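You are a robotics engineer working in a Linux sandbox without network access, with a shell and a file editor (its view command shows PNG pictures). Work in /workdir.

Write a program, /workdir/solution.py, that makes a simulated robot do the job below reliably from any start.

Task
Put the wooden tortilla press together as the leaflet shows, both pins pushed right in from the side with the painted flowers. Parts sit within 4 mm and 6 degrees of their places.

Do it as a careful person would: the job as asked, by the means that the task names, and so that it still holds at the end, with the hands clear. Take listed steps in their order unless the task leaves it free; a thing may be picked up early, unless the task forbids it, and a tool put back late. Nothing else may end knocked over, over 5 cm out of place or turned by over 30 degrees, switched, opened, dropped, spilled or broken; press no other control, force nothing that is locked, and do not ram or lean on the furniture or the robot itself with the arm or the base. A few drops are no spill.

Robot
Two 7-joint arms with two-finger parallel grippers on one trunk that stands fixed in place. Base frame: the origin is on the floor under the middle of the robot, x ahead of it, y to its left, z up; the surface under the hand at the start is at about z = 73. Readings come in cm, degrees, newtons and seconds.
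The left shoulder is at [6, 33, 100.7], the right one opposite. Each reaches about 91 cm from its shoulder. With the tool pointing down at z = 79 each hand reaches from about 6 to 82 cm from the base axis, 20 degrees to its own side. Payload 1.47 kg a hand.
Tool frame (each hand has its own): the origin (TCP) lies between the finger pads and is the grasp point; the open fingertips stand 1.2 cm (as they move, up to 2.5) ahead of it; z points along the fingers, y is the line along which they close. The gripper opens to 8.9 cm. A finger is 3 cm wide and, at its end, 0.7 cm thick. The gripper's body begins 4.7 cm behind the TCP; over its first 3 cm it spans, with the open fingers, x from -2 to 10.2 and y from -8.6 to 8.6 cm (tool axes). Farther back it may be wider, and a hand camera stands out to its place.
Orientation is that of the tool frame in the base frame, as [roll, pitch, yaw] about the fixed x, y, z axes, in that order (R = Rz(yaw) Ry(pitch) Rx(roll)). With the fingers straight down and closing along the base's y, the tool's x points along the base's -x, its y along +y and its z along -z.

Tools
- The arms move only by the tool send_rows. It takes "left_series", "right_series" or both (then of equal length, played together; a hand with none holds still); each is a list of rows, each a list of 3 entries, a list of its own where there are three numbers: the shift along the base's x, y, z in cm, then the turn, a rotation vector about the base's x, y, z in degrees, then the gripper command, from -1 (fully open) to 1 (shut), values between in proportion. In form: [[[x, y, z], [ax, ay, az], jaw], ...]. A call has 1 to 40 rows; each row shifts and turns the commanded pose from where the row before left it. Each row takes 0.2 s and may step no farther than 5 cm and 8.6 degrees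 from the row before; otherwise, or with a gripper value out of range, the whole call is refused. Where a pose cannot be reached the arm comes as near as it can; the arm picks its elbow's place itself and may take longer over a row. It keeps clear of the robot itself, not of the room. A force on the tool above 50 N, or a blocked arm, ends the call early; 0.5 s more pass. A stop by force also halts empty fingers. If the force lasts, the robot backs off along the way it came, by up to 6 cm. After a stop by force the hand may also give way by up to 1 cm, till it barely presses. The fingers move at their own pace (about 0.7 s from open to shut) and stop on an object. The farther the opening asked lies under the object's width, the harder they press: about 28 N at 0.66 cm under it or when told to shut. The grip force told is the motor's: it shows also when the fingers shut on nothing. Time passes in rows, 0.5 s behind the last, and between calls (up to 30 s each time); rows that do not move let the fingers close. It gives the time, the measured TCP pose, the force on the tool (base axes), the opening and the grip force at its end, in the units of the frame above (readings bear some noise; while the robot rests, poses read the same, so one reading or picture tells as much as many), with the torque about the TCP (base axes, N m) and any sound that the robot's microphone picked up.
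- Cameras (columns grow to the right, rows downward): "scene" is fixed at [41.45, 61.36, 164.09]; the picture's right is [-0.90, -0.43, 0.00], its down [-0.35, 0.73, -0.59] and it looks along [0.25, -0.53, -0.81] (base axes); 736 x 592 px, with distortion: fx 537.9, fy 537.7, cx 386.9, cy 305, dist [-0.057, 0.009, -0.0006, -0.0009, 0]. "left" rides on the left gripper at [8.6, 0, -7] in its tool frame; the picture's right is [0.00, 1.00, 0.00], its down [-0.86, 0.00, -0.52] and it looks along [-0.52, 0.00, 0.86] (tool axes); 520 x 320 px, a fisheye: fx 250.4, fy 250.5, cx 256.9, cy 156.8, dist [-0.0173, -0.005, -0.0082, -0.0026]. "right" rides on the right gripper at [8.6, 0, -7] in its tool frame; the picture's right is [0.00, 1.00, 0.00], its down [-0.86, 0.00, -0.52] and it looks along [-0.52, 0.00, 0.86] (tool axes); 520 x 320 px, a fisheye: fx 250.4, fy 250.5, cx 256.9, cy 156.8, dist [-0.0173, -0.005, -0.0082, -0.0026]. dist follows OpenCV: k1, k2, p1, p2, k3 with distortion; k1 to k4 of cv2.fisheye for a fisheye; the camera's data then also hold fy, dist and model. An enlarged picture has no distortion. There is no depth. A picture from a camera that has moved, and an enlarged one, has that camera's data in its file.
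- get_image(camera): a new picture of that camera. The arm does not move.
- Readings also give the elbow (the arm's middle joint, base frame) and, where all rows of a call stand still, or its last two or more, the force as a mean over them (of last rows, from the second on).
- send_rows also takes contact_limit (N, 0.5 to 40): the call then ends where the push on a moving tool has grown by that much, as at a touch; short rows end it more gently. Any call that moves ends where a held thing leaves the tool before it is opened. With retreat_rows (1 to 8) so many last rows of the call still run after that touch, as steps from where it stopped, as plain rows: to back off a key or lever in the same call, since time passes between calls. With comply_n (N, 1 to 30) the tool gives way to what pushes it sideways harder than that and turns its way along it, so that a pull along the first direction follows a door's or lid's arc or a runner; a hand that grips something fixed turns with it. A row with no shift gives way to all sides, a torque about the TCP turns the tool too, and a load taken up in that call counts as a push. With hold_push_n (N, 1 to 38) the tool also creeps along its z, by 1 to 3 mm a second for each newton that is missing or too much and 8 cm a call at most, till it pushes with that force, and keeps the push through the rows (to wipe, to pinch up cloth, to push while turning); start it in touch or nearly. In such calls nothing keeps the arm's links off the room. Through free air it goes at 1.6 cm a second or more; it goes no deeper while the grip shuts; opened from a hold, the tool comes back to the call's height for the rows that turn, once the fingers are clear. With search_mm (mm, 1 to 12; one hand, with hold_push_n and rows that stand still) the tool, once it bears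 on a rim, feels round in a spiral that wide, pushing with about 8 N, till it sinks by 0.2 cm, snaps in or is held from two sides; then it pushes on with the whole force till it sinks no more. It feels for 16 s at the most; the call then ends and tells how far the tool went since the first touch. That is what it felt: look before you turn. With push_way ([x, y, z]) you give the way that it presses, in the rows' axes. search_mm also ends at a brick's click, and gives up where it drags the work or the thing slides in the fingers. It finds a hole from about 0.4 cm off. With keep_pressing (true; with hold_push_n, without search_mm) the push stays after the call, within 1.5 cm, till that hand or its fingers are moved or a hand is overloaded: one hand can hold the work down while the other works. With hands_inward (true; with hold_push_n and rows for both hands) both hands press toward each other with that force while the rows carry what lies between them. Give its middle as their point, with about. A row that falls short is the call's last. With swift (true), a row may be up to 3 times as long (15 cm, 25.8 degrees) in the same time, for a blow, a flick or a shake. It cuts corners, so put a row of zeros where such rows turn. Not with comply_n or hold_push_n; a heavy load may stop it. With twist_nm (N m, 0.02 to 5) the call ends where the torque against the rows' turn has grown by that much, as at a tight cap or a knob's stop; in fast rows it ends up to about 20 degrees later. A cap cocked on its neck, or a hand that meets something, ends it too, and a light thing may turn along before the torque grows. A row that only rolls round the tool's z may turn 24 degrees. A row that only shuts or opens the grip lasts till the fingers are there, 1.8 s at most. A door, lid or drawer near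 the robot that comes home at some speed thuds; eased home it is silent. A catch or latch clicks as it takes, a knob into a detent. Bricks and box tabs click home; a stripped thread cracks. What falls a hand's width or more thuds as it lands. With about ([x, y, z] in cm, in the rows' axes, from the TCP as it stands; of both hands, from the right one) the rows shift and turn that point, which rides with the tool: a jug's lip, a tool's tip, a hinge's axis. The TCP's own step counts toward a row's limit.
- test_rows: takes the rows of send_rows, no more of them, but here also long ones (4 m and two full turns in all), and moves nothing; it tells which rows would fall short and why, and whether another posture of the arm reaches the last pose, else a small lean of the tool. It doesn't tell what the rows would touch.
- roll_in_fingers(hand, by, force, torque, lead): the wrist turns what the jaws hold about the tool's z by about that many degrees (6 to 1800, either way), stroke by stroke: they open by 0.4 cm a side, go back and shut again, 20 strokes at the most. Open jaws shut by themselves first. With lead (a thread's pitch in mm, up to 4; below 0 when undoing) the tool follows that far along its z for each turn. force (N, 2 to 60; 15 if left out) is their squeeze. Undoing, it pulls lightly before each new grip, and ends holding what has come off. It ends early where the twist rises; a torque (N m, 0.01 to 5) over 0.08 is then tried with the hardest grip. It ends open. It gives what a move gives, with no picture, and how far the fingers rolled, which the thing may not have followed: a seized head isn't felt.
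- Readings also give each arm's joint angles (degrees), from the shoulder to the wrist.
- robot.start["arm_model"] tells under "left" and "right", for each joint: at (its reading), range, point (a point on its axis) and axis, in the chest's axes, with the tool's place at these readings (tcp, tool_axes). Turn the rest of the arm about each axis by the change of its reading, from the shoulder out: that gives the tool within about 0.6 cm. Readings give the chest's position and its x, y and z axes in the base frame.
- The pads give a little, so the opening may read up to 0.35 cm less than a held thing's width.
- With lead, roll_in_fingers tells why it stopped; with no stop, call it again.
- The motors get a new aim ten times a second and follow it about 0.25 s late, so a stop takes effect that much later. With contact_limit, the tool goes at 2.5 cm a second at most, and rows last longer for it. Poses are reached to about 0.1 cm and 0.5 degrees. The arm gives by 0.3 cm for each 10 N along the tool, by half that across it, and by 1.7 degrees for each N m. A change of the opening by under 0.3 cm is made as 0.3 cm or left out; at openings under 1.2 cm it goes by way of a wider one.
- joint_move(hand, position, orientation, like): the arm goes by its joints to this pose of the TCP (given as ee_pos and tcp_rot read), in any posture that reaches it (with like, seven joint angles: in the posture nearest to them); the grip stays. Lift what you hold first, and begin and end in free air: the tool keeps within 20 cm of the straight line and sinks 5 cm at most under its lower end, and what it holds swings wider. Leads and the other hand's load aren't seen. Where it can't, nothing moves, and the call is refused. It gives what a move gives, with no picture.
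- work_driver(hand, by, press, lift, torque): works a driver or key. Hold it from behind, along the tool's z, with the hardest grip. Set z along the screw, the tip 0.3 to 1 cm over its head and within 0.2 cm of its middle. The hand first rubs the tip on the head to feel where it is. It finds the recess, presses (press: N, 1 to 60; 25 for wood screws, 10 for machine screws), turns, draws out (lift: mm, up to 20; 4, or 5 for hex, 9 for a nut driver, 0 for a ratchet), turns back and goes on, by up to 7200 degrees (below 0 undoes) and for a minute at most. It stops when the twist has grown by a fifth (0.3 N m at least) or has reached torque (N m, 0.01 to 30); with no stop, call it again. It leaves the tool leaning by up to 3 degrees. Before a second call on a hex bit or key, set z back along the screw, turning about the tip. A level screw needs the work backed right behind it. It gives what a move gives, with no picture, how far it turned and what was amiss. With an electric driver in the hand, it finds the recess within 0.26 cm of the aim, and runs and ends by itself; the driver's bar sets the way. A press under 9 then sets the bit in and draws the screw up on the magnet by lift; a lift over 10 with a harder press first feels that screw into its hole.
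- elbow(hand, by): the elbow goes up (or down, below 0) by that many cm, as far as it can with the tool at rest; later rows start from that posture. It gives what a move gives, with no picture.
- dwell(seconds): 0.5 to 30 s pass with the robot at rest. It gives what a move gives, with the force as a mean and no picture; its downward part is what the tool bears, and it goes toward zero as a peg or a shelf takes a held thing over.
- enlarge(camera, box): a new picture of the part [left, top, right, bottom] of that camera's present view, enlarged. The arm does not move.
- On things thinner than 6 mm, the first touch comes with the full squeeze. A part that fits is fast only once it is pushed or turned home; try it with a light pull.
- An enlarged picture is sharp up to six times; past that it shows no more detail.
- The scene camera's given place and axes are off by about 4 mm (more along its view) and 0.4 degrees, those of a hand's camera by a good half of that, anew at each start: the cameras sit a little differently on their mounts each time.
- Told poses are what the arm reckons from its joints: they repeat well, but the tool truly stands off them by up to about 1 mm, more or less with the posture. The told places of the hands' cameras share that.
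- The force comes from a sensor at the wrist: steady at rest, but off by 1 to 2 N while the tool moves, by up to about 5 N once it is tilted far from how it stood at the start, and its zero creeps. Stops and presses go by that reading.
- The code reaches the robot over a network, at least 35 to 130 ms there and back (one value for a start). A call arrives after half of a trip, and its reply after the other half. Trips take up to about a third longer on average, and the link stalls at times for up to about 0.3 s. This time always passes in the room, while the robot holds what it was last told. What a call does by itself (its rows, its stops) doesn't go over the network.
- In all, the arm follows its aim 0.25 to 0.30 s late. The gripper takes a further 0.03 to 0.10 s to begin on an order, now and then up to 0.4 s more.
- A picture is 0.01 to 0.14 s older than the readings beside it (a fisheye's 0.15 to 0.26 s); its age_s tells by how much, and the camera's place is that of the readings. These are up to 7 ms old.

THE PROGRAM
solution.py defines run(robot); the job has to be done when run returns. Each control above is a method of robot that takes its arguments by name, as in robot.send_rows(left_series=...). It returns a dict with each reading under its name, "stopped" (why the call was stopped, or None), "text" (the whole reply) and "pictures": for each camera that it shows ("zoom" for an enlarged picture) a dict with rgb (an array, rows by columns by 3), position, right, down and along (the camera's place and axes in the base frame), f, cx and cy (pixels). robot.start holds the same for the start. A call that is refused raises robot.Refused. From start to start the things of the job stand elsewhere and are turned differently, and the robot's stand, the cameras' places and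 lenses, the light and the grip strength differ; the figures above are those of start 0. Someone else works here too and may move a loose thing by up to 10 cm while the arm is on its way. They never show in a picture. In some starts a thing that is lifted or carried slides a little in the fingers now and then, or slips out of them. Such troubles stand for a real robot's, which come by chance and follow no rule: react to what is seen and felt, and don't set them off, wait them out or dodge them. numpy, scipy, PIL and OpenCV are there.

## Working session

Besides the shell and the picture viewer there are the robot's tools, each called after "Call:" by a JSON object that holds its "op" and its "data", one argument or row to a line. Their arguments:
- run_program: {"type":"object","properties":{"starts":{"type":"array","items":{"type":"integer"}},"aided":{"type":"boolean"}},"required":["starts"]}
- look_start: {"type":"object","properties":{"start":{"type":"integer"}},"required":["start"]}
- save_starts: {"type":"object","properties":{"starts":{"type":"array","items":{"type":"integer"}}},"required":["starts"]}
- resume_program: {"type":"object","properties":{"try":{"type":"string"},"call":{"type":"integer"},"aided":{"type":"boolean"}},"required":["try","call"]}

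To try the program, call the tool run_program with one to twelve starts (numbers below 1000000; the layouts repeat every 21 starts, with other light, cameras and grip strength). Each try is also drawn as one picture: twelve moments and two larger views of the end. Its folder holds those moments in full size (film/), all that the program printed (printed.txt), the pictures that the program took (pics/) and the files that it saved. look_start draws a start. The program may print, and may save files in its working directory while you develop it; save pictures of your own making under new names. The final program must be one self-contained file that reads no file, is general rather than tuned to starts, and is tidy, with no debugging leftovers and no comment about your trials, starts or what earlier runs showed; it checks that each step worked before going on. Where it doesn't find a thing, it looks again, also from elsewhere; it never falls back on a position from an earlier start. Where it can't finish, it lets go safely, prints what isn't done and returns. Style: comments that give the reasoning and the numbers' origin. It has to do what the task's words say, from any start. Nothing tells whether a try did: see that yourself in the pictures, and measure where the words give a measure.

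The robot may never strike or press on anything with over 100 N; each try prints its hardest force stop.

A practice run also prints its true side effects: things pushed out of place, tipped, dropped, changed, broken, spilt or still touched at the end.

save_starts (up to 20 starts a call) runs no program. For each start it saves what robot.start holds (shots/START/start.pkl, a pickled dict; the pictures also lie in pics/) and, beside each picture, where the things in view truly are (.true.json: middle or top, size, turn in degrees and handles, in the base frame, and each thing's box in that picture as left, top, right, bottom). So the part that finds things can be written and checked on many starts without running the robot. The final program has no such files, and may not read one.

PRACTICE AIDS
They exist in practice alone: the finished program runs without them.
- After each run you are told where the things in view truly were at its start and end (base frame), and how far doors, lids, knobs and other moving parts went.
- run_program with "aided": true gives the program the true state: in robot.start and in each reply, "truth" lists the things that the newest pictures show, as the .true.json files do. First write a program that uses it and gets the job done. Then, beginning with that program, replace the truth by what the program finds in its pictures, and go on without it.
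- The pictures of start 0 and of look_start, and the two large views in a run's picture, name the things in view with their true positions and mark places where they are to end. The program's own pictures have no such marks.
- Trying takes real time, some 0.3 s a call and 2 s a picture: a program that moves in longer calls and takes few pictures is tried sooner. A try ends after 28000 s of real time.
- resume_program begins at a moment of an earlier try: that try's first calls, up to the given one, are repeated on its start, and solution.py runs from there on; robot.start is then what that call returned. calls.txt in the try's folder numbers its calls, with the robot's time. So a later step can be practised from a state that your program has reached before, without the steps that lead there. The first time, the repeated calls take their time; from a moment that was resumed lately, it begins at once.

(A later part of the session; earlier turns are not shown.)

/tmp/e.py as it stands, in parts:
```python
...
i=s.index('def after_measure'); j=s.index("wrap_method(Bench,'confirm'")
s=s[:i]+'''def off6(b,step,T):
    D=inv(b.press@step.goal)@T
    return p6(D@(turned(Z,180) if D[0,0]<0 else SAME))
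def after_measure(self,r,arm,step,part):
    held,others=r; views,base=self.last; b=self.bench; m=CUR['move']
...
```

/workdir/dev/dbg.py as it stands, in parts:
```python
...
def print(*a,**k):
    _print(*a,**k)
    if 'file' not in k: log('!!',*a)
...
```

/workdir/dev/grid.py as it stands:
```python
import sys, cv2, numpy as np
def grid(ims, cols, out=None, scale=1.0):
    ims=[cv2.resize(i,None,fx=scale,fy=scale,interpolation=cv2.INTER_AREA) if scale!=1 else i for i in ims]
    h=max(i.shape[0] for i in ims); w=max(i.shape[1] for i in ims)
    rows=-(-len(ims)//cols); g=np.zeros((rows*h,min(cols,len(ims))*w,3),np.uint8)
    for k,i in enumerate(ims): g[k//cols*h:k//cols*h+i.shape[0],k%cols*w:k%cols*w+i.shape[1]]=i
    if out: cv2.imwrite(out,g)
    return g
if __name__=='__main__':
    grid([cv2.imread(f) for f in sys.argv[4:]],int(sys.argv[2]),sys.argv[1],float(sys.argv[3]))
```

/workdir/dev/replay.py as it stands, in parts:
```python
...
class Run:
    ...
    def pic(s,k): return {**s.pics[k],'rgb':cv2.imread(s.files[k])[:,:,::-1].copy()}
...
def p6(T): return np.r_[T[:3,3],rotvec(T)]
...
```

```bash
cd /workdir && cat dev/src/70_job.py dev/dbg.py dev/replay.py; cat dev/build.py dev/show.sh dev/brief.sh
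```

```text
# --------------------------------------------------------------------------
# The job
# --------------------------------------------------------------------------

TOUCH = 6.0               # N; well over the 1 to 2 N that the sensor is off in motion
PUSHES = (8, 8, 11, 14)   # N, try by try; much more would shove the loose base away
MOST_MOVES = 50           # eight parts, a few stopovers, and room for mishaps


class Job:
    def __init__(self, robot):
        self.rig = Rig(robot)
        self.bench = Bench(self.rig)
        self.planner = Planner(self.bench)

    def work(self):
        """Takes the steps in their order. After any trouble it frees the hand and goes on."""
        bench, move = self.bench, None
        for _ in range(MOST_MOVES):
            try:
                if move:
                    self.free_hand(move)
                    move = None
                if not bench.open_steps():
                    return
                step = bench.open_steps()[0]
                if bench.changed or all(part.kind is not step.kind for part in bench.loose_parts()):
                    bench.survey()
                    continue
                move = self.planner.next_move(step)
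                bench.park(self.rig.other(move.arm))
                if self.pick(move):
                    self.install(move) if move.step else self.put_down(move, move.to)
                move = None
            except Trouble as trouble:
                print(f"Trying again: {trouble}.")

    # ---- taking and leaving

    def pick(self, move):
        """Takes the part, unless a closer look calls for a new plan."""
        bench, arm, part, grasp = self.bench, move.arm, move.part, move.grasp
        bench.travel(arm, shifted(part.T @ grasp.T, HOVER * Z), grasp.width + SLACK)
        view = self.rig.look(arm.name)
        bench.confirm([view, self.rig.look("scene")])
        if bench.changed:
            raise Trouble("a part has been moved")
        estimate = loose(part.shape, part.T, (0.3, 0.3, 0.08), (1, 1, 5))
        fit([view], [estimate], bench.screens(part), 0.4)
        if estimate.support < SEEN_WELL:
            bench.lose(part)
            raise Trouble(f"the {part.kind.name} isn't where it was")
        part.T = estimate.T
        bench.settle(part)
        tool = part.T @ grasp.T
        if gap(move.origin @ grasp.T, tool)[0] > 0.6:
            return False
        move.origin = part.T
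        arm.go(shifted(tool, (HOVER - 1) * Z))
        if not arm.go(tool, contact_limit=TOUCH):
            arm.fingers(0)
        if not self.holds(move):
            self.planner.failures.append((arm, tool))
            self.let_go(move)
            bench.lose(part)
            raise Trouble(f"the fingers didn't get hold of the {part.kind.name}")
        arm.load, arm.grip = part, inv(grasp.T)
        arm.go(shifted(tool, (HOVER - 3) * Z))
        self.see_load(move, [self.rig.look(arm.name)])
        return True

    def holds(self, move):
        # The pads give by up to 0.35 cm.
        return -0.38 < move.arm.opening - move.grasp.width < 0.25

    def see_load(self, move, views):
        """Fits the held part, from where it was and from where it may have slid to."""
        arm, part = move.arm, move.part
        if not self.holds(move):
            raise Trouble(f"the {part.kind.name} has slipped out")
        tool, others, pads = arm.T, self.bench.screens(part), apply(arm.T, 1.2 * Z)
        droop = unit(tool[:3, 1] * (np.cross(apply(part.T, part.shape.middle) - pads, -Z) @ tool[:3, 1]))
        best = None
        for angle, slide in itertools.product((0, 6, 14, 25), (0, 0.5, 1.0, 1.5, 2.0, 2.5, 3.0, -0.5)):
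            # The pads centre and square the part; it can only slide and turn between them.
            guess = pose(pads - slide * Z, angle * droop) @ pose(-pads) @ tool @ arm.grip
            held = Estimate(guess, (0.2, 0.05, 0.3), (0.6, 2, 0.6), apply(inv(guess), pads), tool[:3, :3], part.shape)
            fit(views, [held], others, 0.3)
            if best is None or held.support > best.support + 0.01:
                best = held
            if best.support > 0.9 or (slide < 0 and best.support > 0.7):
                break
        if best.support < SEEN_WELL:
            raise Trouble(f"the {part.kind.name} isn't to be seen in the fingers")
        arm.grip = inv(tool) @ best.T
        return best

    def put_down(self, move, place):
        arm = move.arm
        self.bench.travel(arm, shifted(place @ inv(arm.grip), 3.5 * Z))
        self.see_load(move, [self.rig.look(arm.name)])
        arm.go(shifted(place @ inv(arm.grip), -0.4 * Z), step=0.3, contact_limit=4)
        if not self.holds(move):
            raise Trouble(f"the {move.part.kind.name} has slipped out")
        self.let_go(move)
        self.bench.settle(move.part)

    def let_go(self, move, back=0 * Z):
        arm = move.arm
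        if arm.load:
            arm.load.T, arm.load = arm.T @ arm.grip, None
        arm.fingers(max(move.grasp.width + SLACK, min(arm.opening + 0.6, FULL_OPENING)))
        clear = shifted(arm.T, back)
        arm.follow(glide(arm.T, clear, 1) + glide(clear, shifted(clear, HOVER * Z), 1.5))

    def free_hand(self, move):
        """Leaves the hand empty after a move that has failed."""
        bench, arm, part = self.bench, move.arm, move.part
        if not arm.load:
            return
        if arm.opening > 0.5:
            try:
                self.see_load(move, [self.rig.look(arm.name)])
                place = self.planner.place_to_leave(move)
                if place is not None:
                    return self.put_down(move, place)
            except Trouble:
                pass
        if arm.opening > 0.5:
            # However it hangs, there is room for it where it came from.
            tool = move.origin @ move.grasp.T
            bench.travel(arm, shifted(tool, HOVER * Z))
            arm.go(tool, contact_limit=4)
            self.let_go(move)
        arm.load = None
        bench.lose(part)

    # ---- putting into the press

    def measure(self, move):
        """Fits the part and the press in the same close-ups, from above and from the side:
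        their distance then owes nothing to how the cameras or the arms really stand.
        Gives the part's estimate and those of the parts at its hinge."""
        bench, rig, arm, part, step = self.bench, self.rig, move.arm, move.part, move.step
        screens = bench.things(part)
        hinge = apply(bench.press @ step.goal, list(itertools.product((-3, 3), (-4, 4), (-step.goal[2, 3], 2))))
        skin = apply(part.T, part.shape.skin)
        near = skin[np.linalg.norm(part.shape.skin, axis=1) < (5 if part.shape.radius > 10 else 10)]
        side = rig.zoom(rig.other(arm), np.vstack([hinge, skin, apply(bench.press, BASE.corners)]))
        views = [rig.look(arm.name), rig.zoom(arm, np.vstack([hinge, near])), side]
        base = loose(BASE, bench.press, (0.3, 0.3, 0.1), (0.2, 0.2, 1))
        fit(views, [base], screens + [(part.shape, part.T)], 0.5, [side.wobble])
        self.last = views, base
        if base.support < 0.25:
            bench.changed = True
            raise Trouble("the base has been moved")
        bench.move_press(base.T)
        estimate = self.see_load(move, views) if arm.load else loose(part.shape, part.T, 0.3, 3)
        others = {other: loose(other.shape, other.T, 0.07, 0.7) for other in bench.hinge(step)}
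        fit(views, [estimate, *others.values()], bench.screens(part, *others), 0.2 if arm.load else 0.4)
        if arm.load:
            arm.grip = inv(arm.T) @ estimate.T
        return estimate, others

    def install(self, move):
        bench, arm, step, part = self.bench, move.arm, move.step, move.part
        way, place, play = bench.press[:3, :3] @ step.way, inv(bench.press) @ move.to, np.zeros(3)

        def tool(back):
            return shifted(bench.press @ shifted(place, play) @ inv(arm.grip), -back * way)

        def line_up():
            for left in (3, 2, 1, 0):
                _, others = self.measure(move)
                if step.kind not in (SHORT, TALL):
                    offsets = [bench.press[:3, :3].T @ (seen.T - other.T)[:3, 3] for other, seen in others.items()]
                    play[:2] = np.mean(offsets, 0)[:2]
                if self.planner.cost_as_held(move, bench.press @ place, step) == np.inf:
                    raise Trouble(f"the {step.text} has shifted too far in the fingers")
                back, entry = tool(step.stroke + 2), tool(step.stroke + 0.6)
                miss = ((entry - arm.T) @ arm.grip @ np.r_[step.tip, 1])[:3]
                if not left or (np.linalg.norm(np.cross(way, miss)) < 0.06 and gap(arm.T, entry)[0] < 0.3):
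                    return
                # Back and forth in one call: the joints then stick the same way as in the push.
                arm.follow(glide(arm.T, back, 1.5, 4) + glide(back, entry, 0.5) + [entry], contact_limit=TOUCH)

        bench.travel(arm, shifted(tool(step.stroke + 2), (3 + 2 * way[2]) * Z))
        for push in PUSHES:
            line_up()
            if step.kind in (SHORT, TALL):
                # The foot's chamfer locks on the rim by friction; small circles shake it in.
                arm.follow([shifted(tool(step.stroke + 0.2 - 0.022 * k),
                                    apply(turned(Z, 45 * k), 0.03 * min(k, 32 - k, 4) * X))
                            for k in range(33)], contact_limit=push)
            arm.go(tool(-0.2), 0.3, contact_limit=push)
            if not self.holds(move):
                raise Trouble(f"the {step.text} has slipped out")
            self.left = (tool(0) - arm.T)[:3, 3] @ way
            if self.left < 0.45:
                break
            arm.go(shifted(arm.T, (self.left - step.stroke - 1.5) * way), 0.5)
        else:
            self.planner.failures.append((arm, tool(0)))
            raise Trouble(f"the {step.text} doesn't go in")
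        self.let_go(move, -way * [1, 1, 0])
        part.T = bench.press @ place
        self.check_place(move, place)

    def check_place(self, move, place):
        """Sees that the part sits in its place with the fingers gone, and pushes it home if need be."""
        bench, part, step = self.bench, move.part, move.step
        for pushes_left in (2, 1, 0):
            estimate, _ = self.measure(move)
            if estimate.support < SEEN_WELL:
                bench.lose(part)
                raise Trouble(f"the {step.text} isn't to be seen in its place")
            part.T, goal = estimate.T, bench.press @ place
            if step.sits(inv(bench.press) @ part.T):
                part.T, part.step = goal, step
                return
            if not pushes_left or step.kind not in (SHORT, TALL, PIN_KIND):
                raise Trouble(f"the {step.text} doesn't sit in its place")
            self.push_home(move, goal)

    def push_home(self, move, goal):
        """Pushes on the part's end with the fingers shut."""
        arm, part, way = move.arm, move.part, self.bench.press[:3, :3] @ move.step.way
        ready = goal @ move.grasp.T
        while min(clearances(hand_shape(0), ready, [(part.shape, part.T), (part.shape, goal)])) < 0.5:
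            ready = shifted(ready, -0.2 * way)
        over = shifted(ready, HOVER * Z)
        arm.follow(glide(arm.T, over, 1.5) + [over] * 3, 0)
        arm.go(ready, contact_limit=TOUCH)
        arm.go(shifted(ready, (gap(part.T, goal)[0] + 1) * way), 0.2, contact_limit=PUSHES[2])
        arm.follow(glide(arm.T, ready, 1) + glide(ready, over, 1.5))
        part.T = goal


def run(robot):
    job = Job(robot)
    job.work()
    for arm in job.rig.arms:
        job.bench.park(arm)
    undone = [step.text for step in job.bench.open_steps()]
    print("Not done: " + ", ".join(undone) + "." if undone else "The press is together.")


# ======================= DEV ONLY =======================
import pickle, time, traceback
np.set_printoptions(precision=2,suppress=True,linewidth=200)
LOG=open('log.txt','w'); NPIC=[0]
def log(*a): print(*a,file=LOG,flush=True)
def draw(view,bodies,hide,scale=1):
    im=cv2.resize(view.picture['rgb'][:,:,::-1],None,fx=scale,fy=scale,interpolation=cv2.INTER_CUBIC)
    for shape,T in bodies:
        if len(shape.points):
            e=Edges(view,loose(shape,T,1,1),hide,0.05)
            if not e.count: continue
            good=((np.abs(e.misses()[0])<np.hypot(0.05*e.scale,.9)[:,None])*e.weight).max(1)>.15
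            for u,g in zip(e.pixels,good): cv2.circle(im,(int((u[0]+.5)*scale),int((u[1]+.5)*scale)),0,(0,255,0) if g else (255,0,255),-1)
    return im
def sheet(views,bodies,name):
    ims=[draw(v,bodies,bodies) for v in views]; h=max(i.shape[0] for i in ims)
    NPIC[0]+=1; f=f'd{NPIC[0]:03d}_{name}.jpg'
    cv2.imwrite(f,np.hstack([np.pad(i,((0,h-i.shape[0]),(0,0),(0,0))) for i in ims]),[1,93]); return f
def p6(T): return np.r_[T[:3,3],rotvec(T)]
class Spy:
    def __init__(s,r): s.r=r; s.start=r.start; s.Refused=r.Refused; s.n=0; s.pics=[]; CUR['spy']=s; s.truth=list(r.start.get('truth') or [])
    def __getattr__(s,name):
        def call(**k):
            s.n+=1; r=getattr(s.r,name)(**k)
            if r.get('truth'):
                new=r['truth']; s.truth=new+[t for t in s.truth if all(np.linalg.norm(np.subtract(t['centre'],u['centre']))>.01 for u in new)][:12]
            if name in('get_image','enlarge'):
                for key,p in r['pictures'].items():
                    s.pics.append({**{a:b for a,b in p.items() if a!='rgb'},'key':key}); p['idx']=len(s.pics)-1
            if name not in('get_image','enlarge','test_rows'):
                h=k.get('hand') or ('left' if 'left_series' in k else 'right'); rows=k.get(h+'_series',[])
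                o={a:b for a,b in k.items() if 'series' not in a}
                extra=[l for l in r['text'].split('\n') if not l.startswith(('left_','right_','time','chest','left joints','right joints'))]
                log(f"   #{s.n} t{r['time']:.0f} {name} {h[0]} n{len(rows)} {o} at",np.array(r[h+'_ee_pos']),'F',np.array(r[h+'_ft_force']),'M',np.array(r[h+'_moment']),'w',r[h+'_gripper_width'],'J',np.array(r[h+'_joint angles']).round().astype(int),'STOP' if r['stopped'] else '',' | '.join(extra)[:300])
            elif name=='test_rows' and 'fall short' in r['text']: log('   test_rows:',r['text'][:300])
            return r
        return call
def wrap_method(cls,name,after=None,before=None):
    f=getattr(cls,name)
    def g(self,*a,**k):
        if before: before(self,*a,**k)
        r=f(self,*a,**k)
        if after: after(self,r,*a,**k)
        return r
    setattr(cls,name,g)
CUR={}
def after_plan(self,m,step):
    CUR['move']=m
    log(f"== {step.text}: {m.part.kind.name} {m.arm.name} cost {m.cost-REGRASP:.1f} w{m.grasp.width} from",m.part.T[:3,3],'to',m.to[:3,3],'final' if m.step else 'stopover','tilt %.0f'%angle_between((m.part.T@m.grasp.T)[:3,2],-Z))
wrap_method(Planner,'next_move',after_plan)
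def off6(b,step,T):
    D=inv(b.press@step.goal)@T
    return p6(D@(turned(Z,180) if D[0,0]<0 else SAME))
def terr(b,part,T):
    c=apply(T,part.shape.middle); n=part.kind.name.split()[0]
    ts=[t for t in b.rig.robot.truth if n in t['name']]
    return min([c-t['centre'] for t in ts],key=np.linalg.norm) if ts else ''
def after_measure(self,r,m):
    held,others=r; views,base=self.last; b=self.bench; arm,step,part=m.arm,m.step,m.part
    f=sheet(views,b.screens(part,*others)+[(e.shape,e.T) for e in (held,*others.values())],'meas')
    log(f"  meas {f[:4]} sup {held.support:.2f}/{held.seen:.0f} base {base.support:.2f}",*(['slip',p6(arm.grip@m.grasp.T)] if arm.load else ['left %.2f'%self.left]),'off',off6(b,step,held.T),'err',terr(b,part,held.T),*[f'{off6(b,p.step,e.T)[:3]}{e.support:.1f}' for p,e in others.items()])
def after_understand(self,r,views):
    log('== survey',self.surveys,'base',self.press[:3,3],'%.1f'%heading(self.press[:3,0]),sheet(views[-1:],self.screens(),'surv'))
    for p in self.parts:
        if p.step is None: log('  ',p.kind.name,*(['LOST'] if p.T is None else [apply(p.T,p.shape.middle),'tilt %.0f'%angle_between(p.T[:3,2],Z),'sup %.2f'%p.estimate.support,'err',terr(self,p,p.T)]))
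wrap_method(Bench,'understand',after_understand)
_print=print
def print(*a,**k):
    _print(*a,**k)
    if 'file' not in k: log('!!',*a)
wrap_method(Job,'measure',after_measure)
wrap_method(Job,'pick',lambda self,r,m: r and log('  picked slip',p6(m.arm.grip@m.grasp.T)))
wrap_method(Bench,'confirm',lambda self,r,views: log('  confirm',sheet(views[-2:],self.screens(),'conf'),[(p.kind.name[:2],round(float(p.estimate.support),2),int(p.estimate.seen)) for p in self.parts if p.step is None and hasattr(p,'estimate') and p.estimate]))
SNAPS=[]
def snap(kind,b,m=None,**extra):
    rig=b.rig; P=b.parts
    SNAPS.append(dict(kind=kind,site=b.site,press=b.press,parts=[(p.T,STEPS.index(p.step) if p.step else None) for p in P],
        cams={n:(c.white,c.mount.x) for n,c in rig.cameras.items()},state={k:v for k,v in rig.state.items() if k not in('pictures','truth')},
        arms=[(P.index(a.load) if a.load else None,a.grip) for a in rig.arms],npic=len(rig.robot.pics),n=rig.robot.n,d=NPIC[0]+1,
        move=m and (P.index(m.part),m.arm.name,m.grasp.T,m.grasp.width,m.to,STEPS.index(m.step) if m.step else None,m.origin),**extra))
def snap_truth(*a,**k): SNAPS[-1]['truth']=CUR['spy'].truth
wrap_method(Job,'measure',snap_truth,lambda self,m: snap('measure',self.bench,m))
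wrap_method(Bench,'understand',lambda self,r,v:log('  mounts',*[c.mount.x for c in self.rig.cameras.values()]),lambda self,views: snap('survey',self,views=[(v.picture['idx'],v.state) for v in views],truth=CUR['spy'].truth))
wrap_method(Rig,'view',lambda self,r,*a: setattr(r,'state',{k:v for k,v in self.state.items() if k not in('pictures','truth')}))
_run=run
def run(robot):
    t0=time.process_time()
    try: _run(Spy(robot))
    except Exception as e:
        log(traceback.format_exc()); print('EXC',repr(e)[:150])
    pickle.dump((SNAPS,CUR['spy'].pics,{k:v for k,v in robot.start.items() if k!='pictures'},{n:{a:b for a,b in p.items() if a!='rgb'} for n,p in robot.start['pictures'].items()}),open('snaps.pkl','wb'))
    log('cpu',time.process_time()-t0)
# offline replay of snapshots recorded by dbg.py
exec(open('/workdir/dev/lib.py').read())
class Run:
    def __init__(s,name):
        s.dir='/workdir/runs/'+name; s.snaps,s.pics,s.start,sp=pickle.load(open(s.dir+'/snaps.pkl','rb'))
        s.files=[f for f in sorted(glob.glob(s.dir+'/pics/*.png'),key=lambda f:int(f.split('/')[-1].split('_')[0])) if not f.split('/')[-1].startswith('000')]
        s.start['pictures']={n:{**p,'rgb':cv2.imread(f'{s.dir}/pics/000_{n}.png')[:,:,::-1].copy()} for n,p in sp.items()}
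        assert len(s.files)==len(s.pics),(len(s.files),len(s.pics))
    def pic(s,k): return {**s.pics[k],'rgb':cv2.imread(s.files[k])[:,:,::-1].copy()}
    def get_image(s,**k): s.k+=1; return {'pictures':{s.pics[s.k-1]['key']:s.pic(s.k-1)}}
    enlarge=get_image
    def job(s,sn):
        j=Job(s); b=j.bench; s.k=sn['npic']; j.rig.state=sn['state']; b.site,b.press=sn['site'],sn['press']; b.changed=False; j.left=0
        for p,(T,st) in zip(b.parts,sn['parts']): p.T=T; p.step=None if st is None else STEPS[st]
        for n,(w,x) in sn['cams'].items(): c=j.rig.cameras[n]; c.white=w; c.mount.move(x)
        for a,(l,g) in zip(j.rig.arms,sn['arms']): a.load=None if l is None else b.parts[l]; a.grip=g
        m=None
        if sn['move']:
            p,a,T,w,to,st,o=sn['move']; m=Move(0,b.parts[p],getattr(j.rig,a),Grasp(T,w),to,None if st is None else STEPS[st]); m.origin=o
        return j,m
    def views(s,j,sn):
        out=[]
        for k,st in sn['views']: j.rig.state=st; out.append(j.rig.view(s.pics[k]['key'],s.pic(k)))
        return out
def p6(T): return np.r_[T[:3,3],rotvec(T)]
def off6(b,step,T):
    D=inv(b.press@step.goal)@T
    return p6(D@(turned(Z,180) if D[0,0]<0 else SAME))
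def terr(truth,part,T):
    c=apply(T,part.shape.middle); n=part.kind.name.split()[0]
    return min([c-t['centre'] for t in truth if n in t['name']]+[np.full(3,99.)],key=np.linalg.norm)
#!/usr/bin/env python3
# build.py [extra files...] : concatenates src/*.py (+ experiment files) into solution.py
import glob,sys
open('/workdir/solution.py','w').write(''.join(open(f).read() for f in sorted(glob.glob('/workdir/dev/src/*.py'))+sys.argv[1:]))
#!/bin/bash
# show.sh run [from-pattern] : compact log
sed -n "/${2:-==}/,\$p" /workdir/runs/$1/log.txt | sed -E 's/send_rows //; s/ \{\}//; s/ +/ /g; s/\[ /[/g; s/ \]/]/g; s/the force on the tool changed by as much.*/TOUCH/; s/ spread \[[^]]*\]//; s/ M \[[^]]*\]//; s/ J \[[^]]*\]//' | cut -c1-${3:-260}
#!/bin/bash
# brief.sh run from to width
/workdir/dev/show.sh $1 "${2:-== far short}" 400 | sed "/${3:-zzzz}/q" | grep -v "^ #.*[0-9] $\|confirm\|mounts\| elbow " | grep -v "^ \(short\|tall\|pin\|lever\|plate\) [a-z]* *\[" | sed "s/{'contact_limit': \([0-9.]*\)}/c\1/; s/STOP stopped in row/STOP/; s/([a-z]* hand)//; s/ err .*//; s/; the commanded.*//; s/ meas / /" | cut -c1-${4:-170}
```

```bash
cd /workdir && dev/show.sh 017_start5 "== lever: " 230 | grep -v test_rows | head -70
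```

```text
== lever: lever right cost 0.4 w3.0 from [34.42 14.52 74.57] to [65.94 -11.56 83.41] final tilt 2
 #420 t664 r n16 at [38.34 9.43 82.96] F [0. -0.5 0.] w 3.17 
 #421 t664 r n1 at [38.34 9.43 82.97] F [0.1 -0.5 0.2] w 4.32 
 confirm d058_conf.jpg [('pi', 0.99, 8), ('le', 0.96, 58)]
 #424 t666 r n2 at [38.5 9.54 81.96] F [0. -0.5 0.2] w 4.35 
 #425 t669 r n6 {'contact_limit': 6.0} at [38.49 9.51 75.91] F [0. -0.5 0.1] w 4.35 
 #426 t670 r n1 at [38.49 9.51 75.91] F [0. -0.3 0.1] w 3.01 
 #427 t672 r n4 at [38.5 9.58 79.96] F [0. -0.4 -1.4] w 3.01 
 picked slip [0.04 0.02 -0.05 -0.05 0.08 -0.38]
 #430 t681 r n39 at [66.18 -4.98 90.35] F [-0.1 -0.5 -1.3] w 3.01 
 meas d059 sup 0.90/81 base 0.63 slip [0. -0.19 -0.02 0.21 0.78 -0.11] off [-0.13 -0.19 5.86 0.02 -0.88 -0.42] err [0.24 -0.09 0.01] [-0.03 -0.03 0.03]0.9 [0.04 -0.03 0.06]1.0
 #434 t683 r n5 {'contact_limit': 6.0} at [66.34 -5.13 88.11] F [-0.1 -0.5 -1.3] w 3.01 
 meas d060 sup 0.94/83 base 0.64 slip [0.01 -0.17 -0.04 0.02 0.45 -0.33] off [0.05 0.09 3.52 -0.24 0.35 0.3] err [0.2 -0.02 0.03] [-0.01 -0.04 0.09]1.0 [0.04 -0.02 0.07]1.0
 #438 t686 r n5 {'contact_limit': 6.0} at [66.22 -5.05 88.1] F [0. -0.5 -1.4] w 3.01 
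 meas d061 sup 0.93/83 base 0.62 slip [0.02 -0.19 0.03 -0.05 0.47 -0.32] off [-0. -0.05 3.49 -0.06 0.27 -0.19] err [0.17 0.04 0.03] [-0. -0.03 0.1]1.0 [0.05 -0.01 0.07]1.0
 #442 t690 r n14 {'contact_limit': 8} at [66.29 -5.02 84.61] F [-0.2 -0.4 3.3] w 3.01 
 #443 t692 r n1 at [66.27 -5.02 84.6] F [-0.2 -0.6 0.1] w 4.32 
 #444 t694 r n6 at [66.22 -5.03 91.23] F [-0.3 -0.7 -0.3] w 4.32 
 meas d062 sup 0.92/113 base 0.68 left 0.04 off [-0.06 0. 0.03 0.06 0.06 -0.31] err [0.11 0.01 0.05] [-0.02 -0. 0.07]0.9 [0.03 0. 0.05]0.9
== lever's pin: pin left cost 1.4 w2.3 from [51.2 -27.34 75.7] to [62.69 -11.4 83.42] final tilt 20
 #449 t700 r n23 at [30.92 -48.08 103.02] F [-0.1 -0.5 0.1] w 4.32 
 #450 t701 elbow r n0 {'hand': 'right', 'by': 25} at [30.97 -48.04 103.03] F [-0.1 -0.6 0.1] w 4.32 right hand out of reach, approached as far as the arm can: row 1
 #451 t703 r n1 at [30.94 -48.06 103.04] F [-0.2 -0.6 0.] w 8.88 
 #453 t712 l n40 at [43.22 -9.78 103.1] F [-0.4 -1. -0.7] w 3.55 
 #454 t716 l n18 at [48.33 -27.46 84.3] F [0. -1.1 -0.4] w 3.55 
 confirm d063_conf.jpg [('pi', 0.86, 13)]
 #457 t717 l n2 at [48.36 -27.38 83.27] F [-0.1 -0.6 -0.7] w 3.55 
 #458 t721 l n6 {'contact_limit': 6.0} at [48.39 -27.36 77.2] F [0.3 -1.1 -0.3] w 3.55 
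 #459 t722 l n1 at [48.4 -27.35 77.21] F [0.5 -0.8 0.] w 2.24 
 #460 t723 l n4 at [48.39 -27.4 81.32] F [0.1 -1. -1.1] w 2.24 
 picked slip [-0.18 -0.03 0.09 -0.13 -0.01 -0.47]
 #463 t726 l n10 at [49.8 -10.74 87.96] F [-0.2 -1. -1.2] w 2.24 
 #464 t727 elbow l n0 {'hand': 'left', 'by': 25} at [49.81 -10.75 88.] F [0. -0.9 -0.8] w 2.24 left hand out of reach, approached as far as the arm can: row 1
 meas d064 sup 0.82/14 base 0.60 slip [-0.15 -0.06 0.07 -0.2 -0.04 -0.76] off [-0.07 -9.97 3.09 -0.13 0.23 0.11] err [0.25 -0.06 0.02] [-0.01 0.01 0.11]0.8 [0.01 -0. 0.12]0.7 [-0.07 -0.01 0.09]0.7
 #468 t731 l n7 {'contact_limit': 6.0} at [51.19 -10.82 84.91] F [0. -1.2 -1.2] w 2.24 
 meas d065 sup 0.68/14 base 0.49 slip [-0.34 -0.05 0.18 -0.4 0.81 -1.19] off [-0.09 -8.63 0.11 -1.06 0.11 0.66] err [0.43 0.01 -0.07] [-0.01 0.04 0.]0.9 [-0.03 0.02 0.26]0.6 [0.16 -0.2 0.18]0.6
 #472 t734 l n5 {'contact_limit': 6.0} at [51.17 -10.84 84.82] F [0. -0.7 -1.1] w 2.24 
 meas d066 sup 0.76/10 base 0.55 slip [-0.5 -0.09 -0.79 -0.59 25.63 -0.99] off [-0.02 -9.82 0.1 -24.67 0.4 -0.23] err [-0.93 -0.08 -1.37] [0.04 -0.01 0.06]0.9 [-0.04 0.05 0.05]0.5 [0.11 -0.15 0.16]0.5
!! Trying again: the lever's pin has shifted too far in the fingers.
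 #478 t739 l n9 at [48.43 -27.43 84.19] F [-0.2 -0.8 -0.9] w 2.24 
 #479 t744 l n6 {'contact_limit': 4} at [48.35 -27.34 77.28] F [-0.9 1.7 -1.3] w 2.24 
 #480 t746 l n1 at [48.32 -27.38 77.33] F [0.2 -0.8 -0.5] w 3.65 
 #481 t747 l n6 at [48.37 -27.41 84.25] F [0.1 -0.4 -0.3] w 3.65 
 #483 t752 l n22 at [35.05 19.18 101.29] F [0.3 -1. -0.5] w 3.65 
 #484 t754 elbow l n0 {'hand': 'left', 'by': 25} at [35.05 19.16 101.26] F [0. -1. -0.5] w 3.65 left hand out of reach, approached as far as the arm can: row 1
 #485 t755 l n1 at [35.05 19.17 101.28] F [0.1 -1. -0.5] w 8.88 
 #488 t758 l n9 at [50.14 11.19 98.27] F [0.1 -1.2 -0.3] w 8.88 
 #491 t761 l n12 at [64.03 32.12 99.22] F [0.3 -1.1 -0.3] w 8.88 
 #494 t764 l n13 at [63.13 8.15 98.32] F [0.2 -0.7 -0.3] w 8.88 
 #495 t766 elbow l n0 {'hand': 'left', 'by': 25} at [63.13 8.19 98.25] F [0.3 -0.8 0.] w 8.88 left hand out of reach, approached as far as the arm can: row 1
 #498 t772 l n29 at [64.12 39.16 99.31] F [0.1 -0.9 -0.2] w 8.88 
 #499 t774 elbow l n0 {'hand': 'left', 'by': 25} at [64.12 39.22 99.32] F [0.3 -0.7 -0.4] w 8.88 left hand out of reach, approached as far as the arm can: row 1
 #502 t778 l n17 at [30.98 47.92 102.95] F [0.2 -0.3 -0.4] w 8.88 
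 #503 t779 elbow l n0 {'hand': 'left', 'by': 25} at [30.99 47.93 102.96] F [0.5 -0.3 -0.5] w 8.88 left hand out of reach, approached as far as the arm can: row 1
 #505 t788 r n40 at [34.46 -28.95 103.04] F [-0.2 -0.6 0.] w 8.88 
 #506 t791 r n11 at [35.2 -25.01 101.27] F [0. -0.5 -0.2] w 8.88 
 #509 t794 r n9 at [50.12 -16.84 98.3] F [0. -0.5 -0.1] w 8.88 
 #512 t797 r n12 at [64.11 -37.78 99.23] F [0.4 -0.7 0.] w 8.88 
 #515 t800 r n13 at [63.08 -13.85 98.26] F [0. -0.7 0.1] w 8.88 
 #518 t807 r n29 at [64.1 -44.89 99.27] F [-0.1 -0.6 0.] w 8.88 
 #519 t808 elbow r n0 {'hand': 'right', 'by': 25} at [64.1 -44.92 99.25] F [-0.1 -0.6 -0.1] w 8.88 right hand out of reach, approached as far as the arm can: row 1
 #522 t813 r n17 at [30.97 -48. 103.04] F [-0.1 -0.5 -0.2] w 8.88 
 #523 t814 elbow r n0 {'hand': 'right', 'by': 25} at [31.02 -47.98 103.04] F [0. -0.5 0.] w 8.88 right hand out of reach, approached as far as the arm can: row 1
 confirm d067_conf.jpg [('pi', 0.86, 13)]
== survey 3 base [66.96 -0.43 77.06] -92.8 d068_surv.jpg
 pin [54.28 -27.22 75.7] tilt 0 sup 0.90 err [0.18 0.08 -0.]
 mounts [0.3 0.12 0.13 -0. 0.03 0.07] [-0.12 0.01 0.14 0.09 0.15 -0.25] [-0.09 0.17 0.51 -0.27 0.34 -0.24]
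== lever's pin: pin left cost 1.5 w2.3 from [51.21 -27.29 75.7] to [62.98 -11.54 83.16] final tilt 20
 #526 t825 l n40 at [43.49 -9.84 102.97] F [0.4 -0.7 -0.5] w 3.6 
 #527 t829 l n18 at [48.78 -27.47 84.22] F [0.2 -0.6 -0.5] w 3.6 
```

```bash
cd /workdir && cat dev/lib.py; export OMP_NUM_THREADS=1 OPENBLAS_NUM_THREADS=1; cat > /tmp/a.py <<'E'
exec(open('/workdir/dev/replay.py').read())
for name in ('017_start5','017_start3'):
    R=Run(name)
    last=None
    for sn in R.snaps:
        t=[t for t in sn.get('truth',[]) if 'base' in t['name']]
        if t:
            s=(tuple(t[0]['centre']),t[0].get('turn') or t[0].get('yaw'))
            if s!=last: print(name,sn['kind'],sn['d'],sn['n'],s, p6(sn['press']) if sn['press'] is not None else '')
            last=s
print(t[0])
E
python3 /tmp/a.py
```

```text
import glob, pickle, json, sys, time
sys.path.insert(0,'/workdir/dev')
from grid import grid
for f in sorted(glob.glob('/workdir/dev/src/*.py')): exec(compile(open(f).read(),f,'exec'))
np.set_printoptions(precision=2,suppress=True,linewidth=170)
def draw(view,bodies,hide=None,scale=1,col=(0,255,0),im=None):
    if im is None: im=cv2.resize(view.picture['rgb'][:,:,::-1],None,fx=scale,fy=scale,interpolation=cv2.INTER_CUBIC)
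    for shape,T in bodies:
        if len(shape.points):
            e=Edges(view,loose(shape,T,1,1),bodies if hide is None else hide,0.05)
            if not e.count: continue
            good=((np.abs(e.misses()[0])<np.hypot(0.05*e.scale,.9)[:,None])*e.weight).max(1)>.15
            for u,g in zip(e.pixels,good): cv2.circle(im,(int((u[0]+.5)*scale),int((u[1]+.5)*scale)),1 if scale>1 else 0,col if g else (255,0,255),-1)
        else:
            for h in shape.hulls:
                for k,sx in enumerate(h.simplices):
                    for j,nb in enumerate(h.neighbors[k]):
                        if nb>k and h.equations[k,:3]@h.equations[nb,:3]<.99:
                            a,b=h.points[np.delete(sx,j)]; u,ok=view.project(apply(T,np.linspace(a,b,40)))
                            for p in u[ok]: im[int(p[1]*scale),int(p[0]*scale)]=(255,255,0)
    return im
def tool_of(r,h): return pose(r[h+'_ee_pos'],Rotation.from_euler('xyz',r[h+'_tcp_rot'],degrees=True).as_matrix())
017_start5 survey 1 45 ((65.7, -0.2, 75.6), -90.0) 
017_start5 measure 36 282 ((66.4, -0.3, 75.6), -93.0) [ 65.99  -0.12  77.33  -0.14   0.07 -89.91]
017_start5 measure 37 289 ((66.5, -0.3, 75.6), -93.0) [ 66.4   -0.27  77.4   -0.11   0.16 -92.5 ]
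017_start3 survey 1 46 ((65.7, -0.2, 75.6), -90.0) 
{'name': 'wooden press base', 'centre': [65.7, -0.2, 75.6], 'size': [29.0, 17.2, 3.4], 'yaw': -90.0, 'tilt': 0, 'foot_top_z': [73.9, 77.3]}
```

```bash
cd /workdir && dev/show.sh 017_start5 "#24[0-9] " 260 | grep -v test_rows | sed '/#29[5-9] /q' | cut -c1-250
```

```text
 #240 t399 r n12 at [66.09 -28.66 96.54] F [-0.1 -0.3 0.1] w 8.88 
 #243 t402 r n13 at [65.12 -4.73 95.61] F [-0.1 -0.2 0.2] w 8.88 
 #246 t409 r n29 at [66.08 -35.78 96.6] F [0. -0.2 0.2] w 8.88 
 #247 t410 elbow r n0 {'hand': 'right', 'by': 25} at [66.08 -35.85 96.57] F [-0.2 -0.5 0.] w 8.88 right hand out of reach, approached as far as the arm can: row 1
 #250 t414 r n17 at [31.07 -47.86 103.07] F [-0.1 -0.3 0.1] w 8.88 
 #251 t416 elbow r n0 {'hand': 'right', 'by': 25} at [31.08 -47.87 103.03] F [-0.1 -0.3 0.] w 8.88 right hand out of reach, approached as far as the arm can: row 1
 confirm d029_conf.jpg [('pi', 0.95, 39), ('ta', 0.94, 147), ('ta', 0.91, 144), ('le', 0.29, 57), ('pi', 0.96, 35)]
== survey 2 base [65.56 -0.27 77.39] -89.7 d030_surv.jpg
 pin [54.28 -27.33 75.7] tilt 0 sup 0.95 err [0.18 -0.03 0.1]
 tall post [76.68 -32.62 79.08] tilt 0 sup 0.94 err [0.08 -0.02 0.08]
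 tall post [77.82 -13.68 79.08] tilt 0 sup 0.91 err [0.02 0.02 0.08]
 lever [42.75 4. 75.09] tilt 2 sup 0.86 err [-0.05 -0.1 0.09]
 pin [54.26 -20.3 75.7] tilt 0 sup 0.96 err [0.16 -0. 0.1]
 mounts [0.3 0.12 0.13 -0. 0.03 0.07] [-0.12 0.01 0.14 0.09 0.15 -0.25] [-0.09 0.17 0.51 -0.27 0.34 -0.24]
== plate's pin: pin left cost 1.1 w2.3 from [51.19 -20.33 75.7] to [62.09 11.02 80.76] final tilt 10
 #254 t428 l n40 at [45.08 -6.25 103.01] F [-0.1 -1. -0.5] w 3.6 
 #255 t432 l n18 at [48.94 -20.49 84.04] F [-0.1 -1.1 -0.3] w 3.6 
 confirm d031_conf.jpg [('pi', 0.84, 8), ('ta', 0.93, 23), ('ta', 0.92, 29), ('le', 0.36, 52), ('pi', 0.96, 8)]
 #258 t434 l n2 at [48.66 -20.36 83.09] F [-0.2 -1.2 -0.5] w 3.6 
 #259 t437 l n5 {'contact_limit': 6.0} at [48.75 -20.36 77.16] F [0. -0.9 -0.4] w 3.6 
 #260 t438 l n1 at [48.78 -20.31 77.16] F [0.4 0.6 -0.3] w 2.24 
 #261 t440 l n4 at [48.69 -20.34 81.16] F [0.1 -0.7 -1.3] w 2.24 
 picked slip [0.04 -0.03 0.12 -0.08 -0.6 -0.57]
 #264 t444 l n14 at [49.76 10.94 85.31] F [-0.1 -0.7 -1.2] w 2.24 
 meas d032 sup 0.75/13 base 0.65 slip [-0.03 -0.04 0.12 -0.19 -0.74 -0.97] off [0.01 -10.23 3.15 0.24 0.22 0.84] err [0.16 -0.01 0.11] [-0.13 0.02 0.08]0.3 [-0.15 0.01 0.07]0.6 [0.08 -0.01 0.07]0.6
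 #268 t447 l n7 {'contact_limit': 6.0} at [51.48 11.03 82.13] F [-0.2 -1. -1.1] w 2.24 
 meas d033 sup 0.83/13 base 0.53 slip [-0.03 -0.04 0.08 -0.22 -0.85 -1.07] off [0.16 -8.57 -0.11 -0.09 -0.15 0.36] err [0.15 0.02 0.13] [0.05 -0.01 0.05]0.1 [0.05 -0.12 0.08]0.8 [0.12 -0.04 0.06]0.5
 #272 t450 l n5 {'contact_limit': 6.0} at [51.37 11.13 82.3] F [0.2 -0.7 -1.1] w 2.24 
 meas d034 sup 0.82/13 base 0.56 slip [0.04 -0.04 0.26 -0.17 -4.85 -0.76] off [-0.01 -8.58 0.03 3.98 -0.22 -0.51] err [0.19 -0.04 0.29] [0. 0.01 0.06]0.2 [-0.02 -0.07 0.05]0.7 [0.07 0.01 0.04]0.6
 #276 t453 l n6 {'contact_limit': 6.0} at [51.46 10.99 82.48] F [0. -1.1 -1.1] w 2.24 
 meas d035 sup 0.72/13 base 0.54 slip [-0.01 -0.04 0.1 -0.27 -0.69 -1.01] off [0.19 -8.86 0.05 -4.08 0.21 0.35] err [-0.01 -0. 0.07] [0.06 0. 0.01]0.1 [0.05 -0.11 0.05]0.8 [0.14 -0. 0.02]0.5
 #280 t461 l n31 {'contact_limit': 8} at [59.78 11.02 82.23] F [0. -0.4 -0.1] w 2.24 STOP stopped in row 30 (left hand): TOUCH
 #281 t462 l n1 at [59.81 11. 82.14] F [0.3 -1.3 -0.2] w 3.6 
 #282 t464 l n6 at [58.81 11.01 89.16] F [0.1 -1.2 -1.2] w 3.6 
 meas d036 sup 0.89/25 base 0.61 left 0.39 off [-0. -1.47 -0.1 -1.41 1.31 0.24] err [0.01 0.01 -0.06] [-0.05 0.03 0.01]0.5 [-0.04 -0.13 0.]0.7 [0.08 0.15 -0.01]0.6
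 #286 t466 l n4 at [57.75 11.4 89.22] F [0.2 -0.7 -0.6] w 0.0 
 #287 t469 l n6 {'contact_limit': 6.0} at [57.75 11.41 82.22] F [-0.2 -0.9 -0.5] w 0.0 
 #288 t473 l n14 {'contact_limit': 11} at [59.92 11.23 82.28] F [-5.8 0.1 1.6] w 0.0 
 #289 t475 l n8 at [58.07 11.44 89.25] F [0.1 -0.8 -0.6] w 0.0 
 meas d037 sup 0.79/18 base 0.67 left 0.39 off [-0. -0.22 -0.03 0.84 -1.98 -0.22] err [-0.04 -0.01 0.32] [0.01 0.01 0.01]0.1 [-0.03 -0.07 -0.05]0.6 [0.08 0.18 -0.13]0.5
== far tall post: tall post right cost 0.4 w1.8 from [76.68 -32.62 82.58] to [68.42 -11.72 83.61] final tilt 10
 #294 t484 l n40 at [38.6 37.72 102.98] F [0.3 -0.3 -0.6] w 0.0 
 #295 t489 l n17 at [31.06 47.92 103.06] F [0.1 -0.3 -0.4] w 0.0 
```

```bash
cd /workdir && export OMP_NUM_THREADS=1 OPENBLAS_NUM_THREADS=1; cat > /tmp/a.py <<'E'
exec(open('/workdir/dev/replay.py').read())
rows=[]
for name,ds in (('017_start5',(34,66)),('017_start3',None)):
    R=Run(name)
    ms=[sn for sn in R.snaps if sn['kind']=='measure' and sn['move'][5] in (3,7) and any(a[0] is not None for a in sn['arms'])]
    print(name,[(sn['d'],sn['move'][5]) for sn in ms])
    if ds is None: ds=(ms[1]['d'],ms[-1]['d'])
    for sn in ms:
        if sn['d'] in ds:
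            ims=[R.pic(sn['npic']+k)['rgb'][:,:,::-1] for k in (0,2)]
            print([i.shape for i in ims],[R.pics[sn['npic']+k]['f'] for k in (0,2)])
            rows.append(np.hstack([np.pad(i,((0,520-i.shape[0]),(0,520-i.shape[1]),(0,0))) for i in ims]))
cv2.imwrite('/tmp/a.png',np.vstack([np.hstack(rows[:2]),np.hstack(rows[2:])]))
E
python3 /tmp/a.py
```

```text
017_start5 [(32, 3), (33, 3), (34, 3), (35, 3), (64, 7), (65, 7), (66, 7), (70, 7), (71, 7), (75, 7), (76, 7), (80, 7), (81, 7)]
[(520, 520, 3), (520, 520, 3)] [918.4, 815.2]
[(520, 520, 3), (520, 520, 3)] [1045.7, 750.8]
017_start3 [(28, 3), (29, 3), (30, 3), (31, 3), (57, 7), (58, 7), (59, 7)]
[(520, 520, 3), (520, 520, 3)] [927.3, 775.3]
[(520, 520, 3), (520, 520, 3)] [1029.8, 747.8]
```

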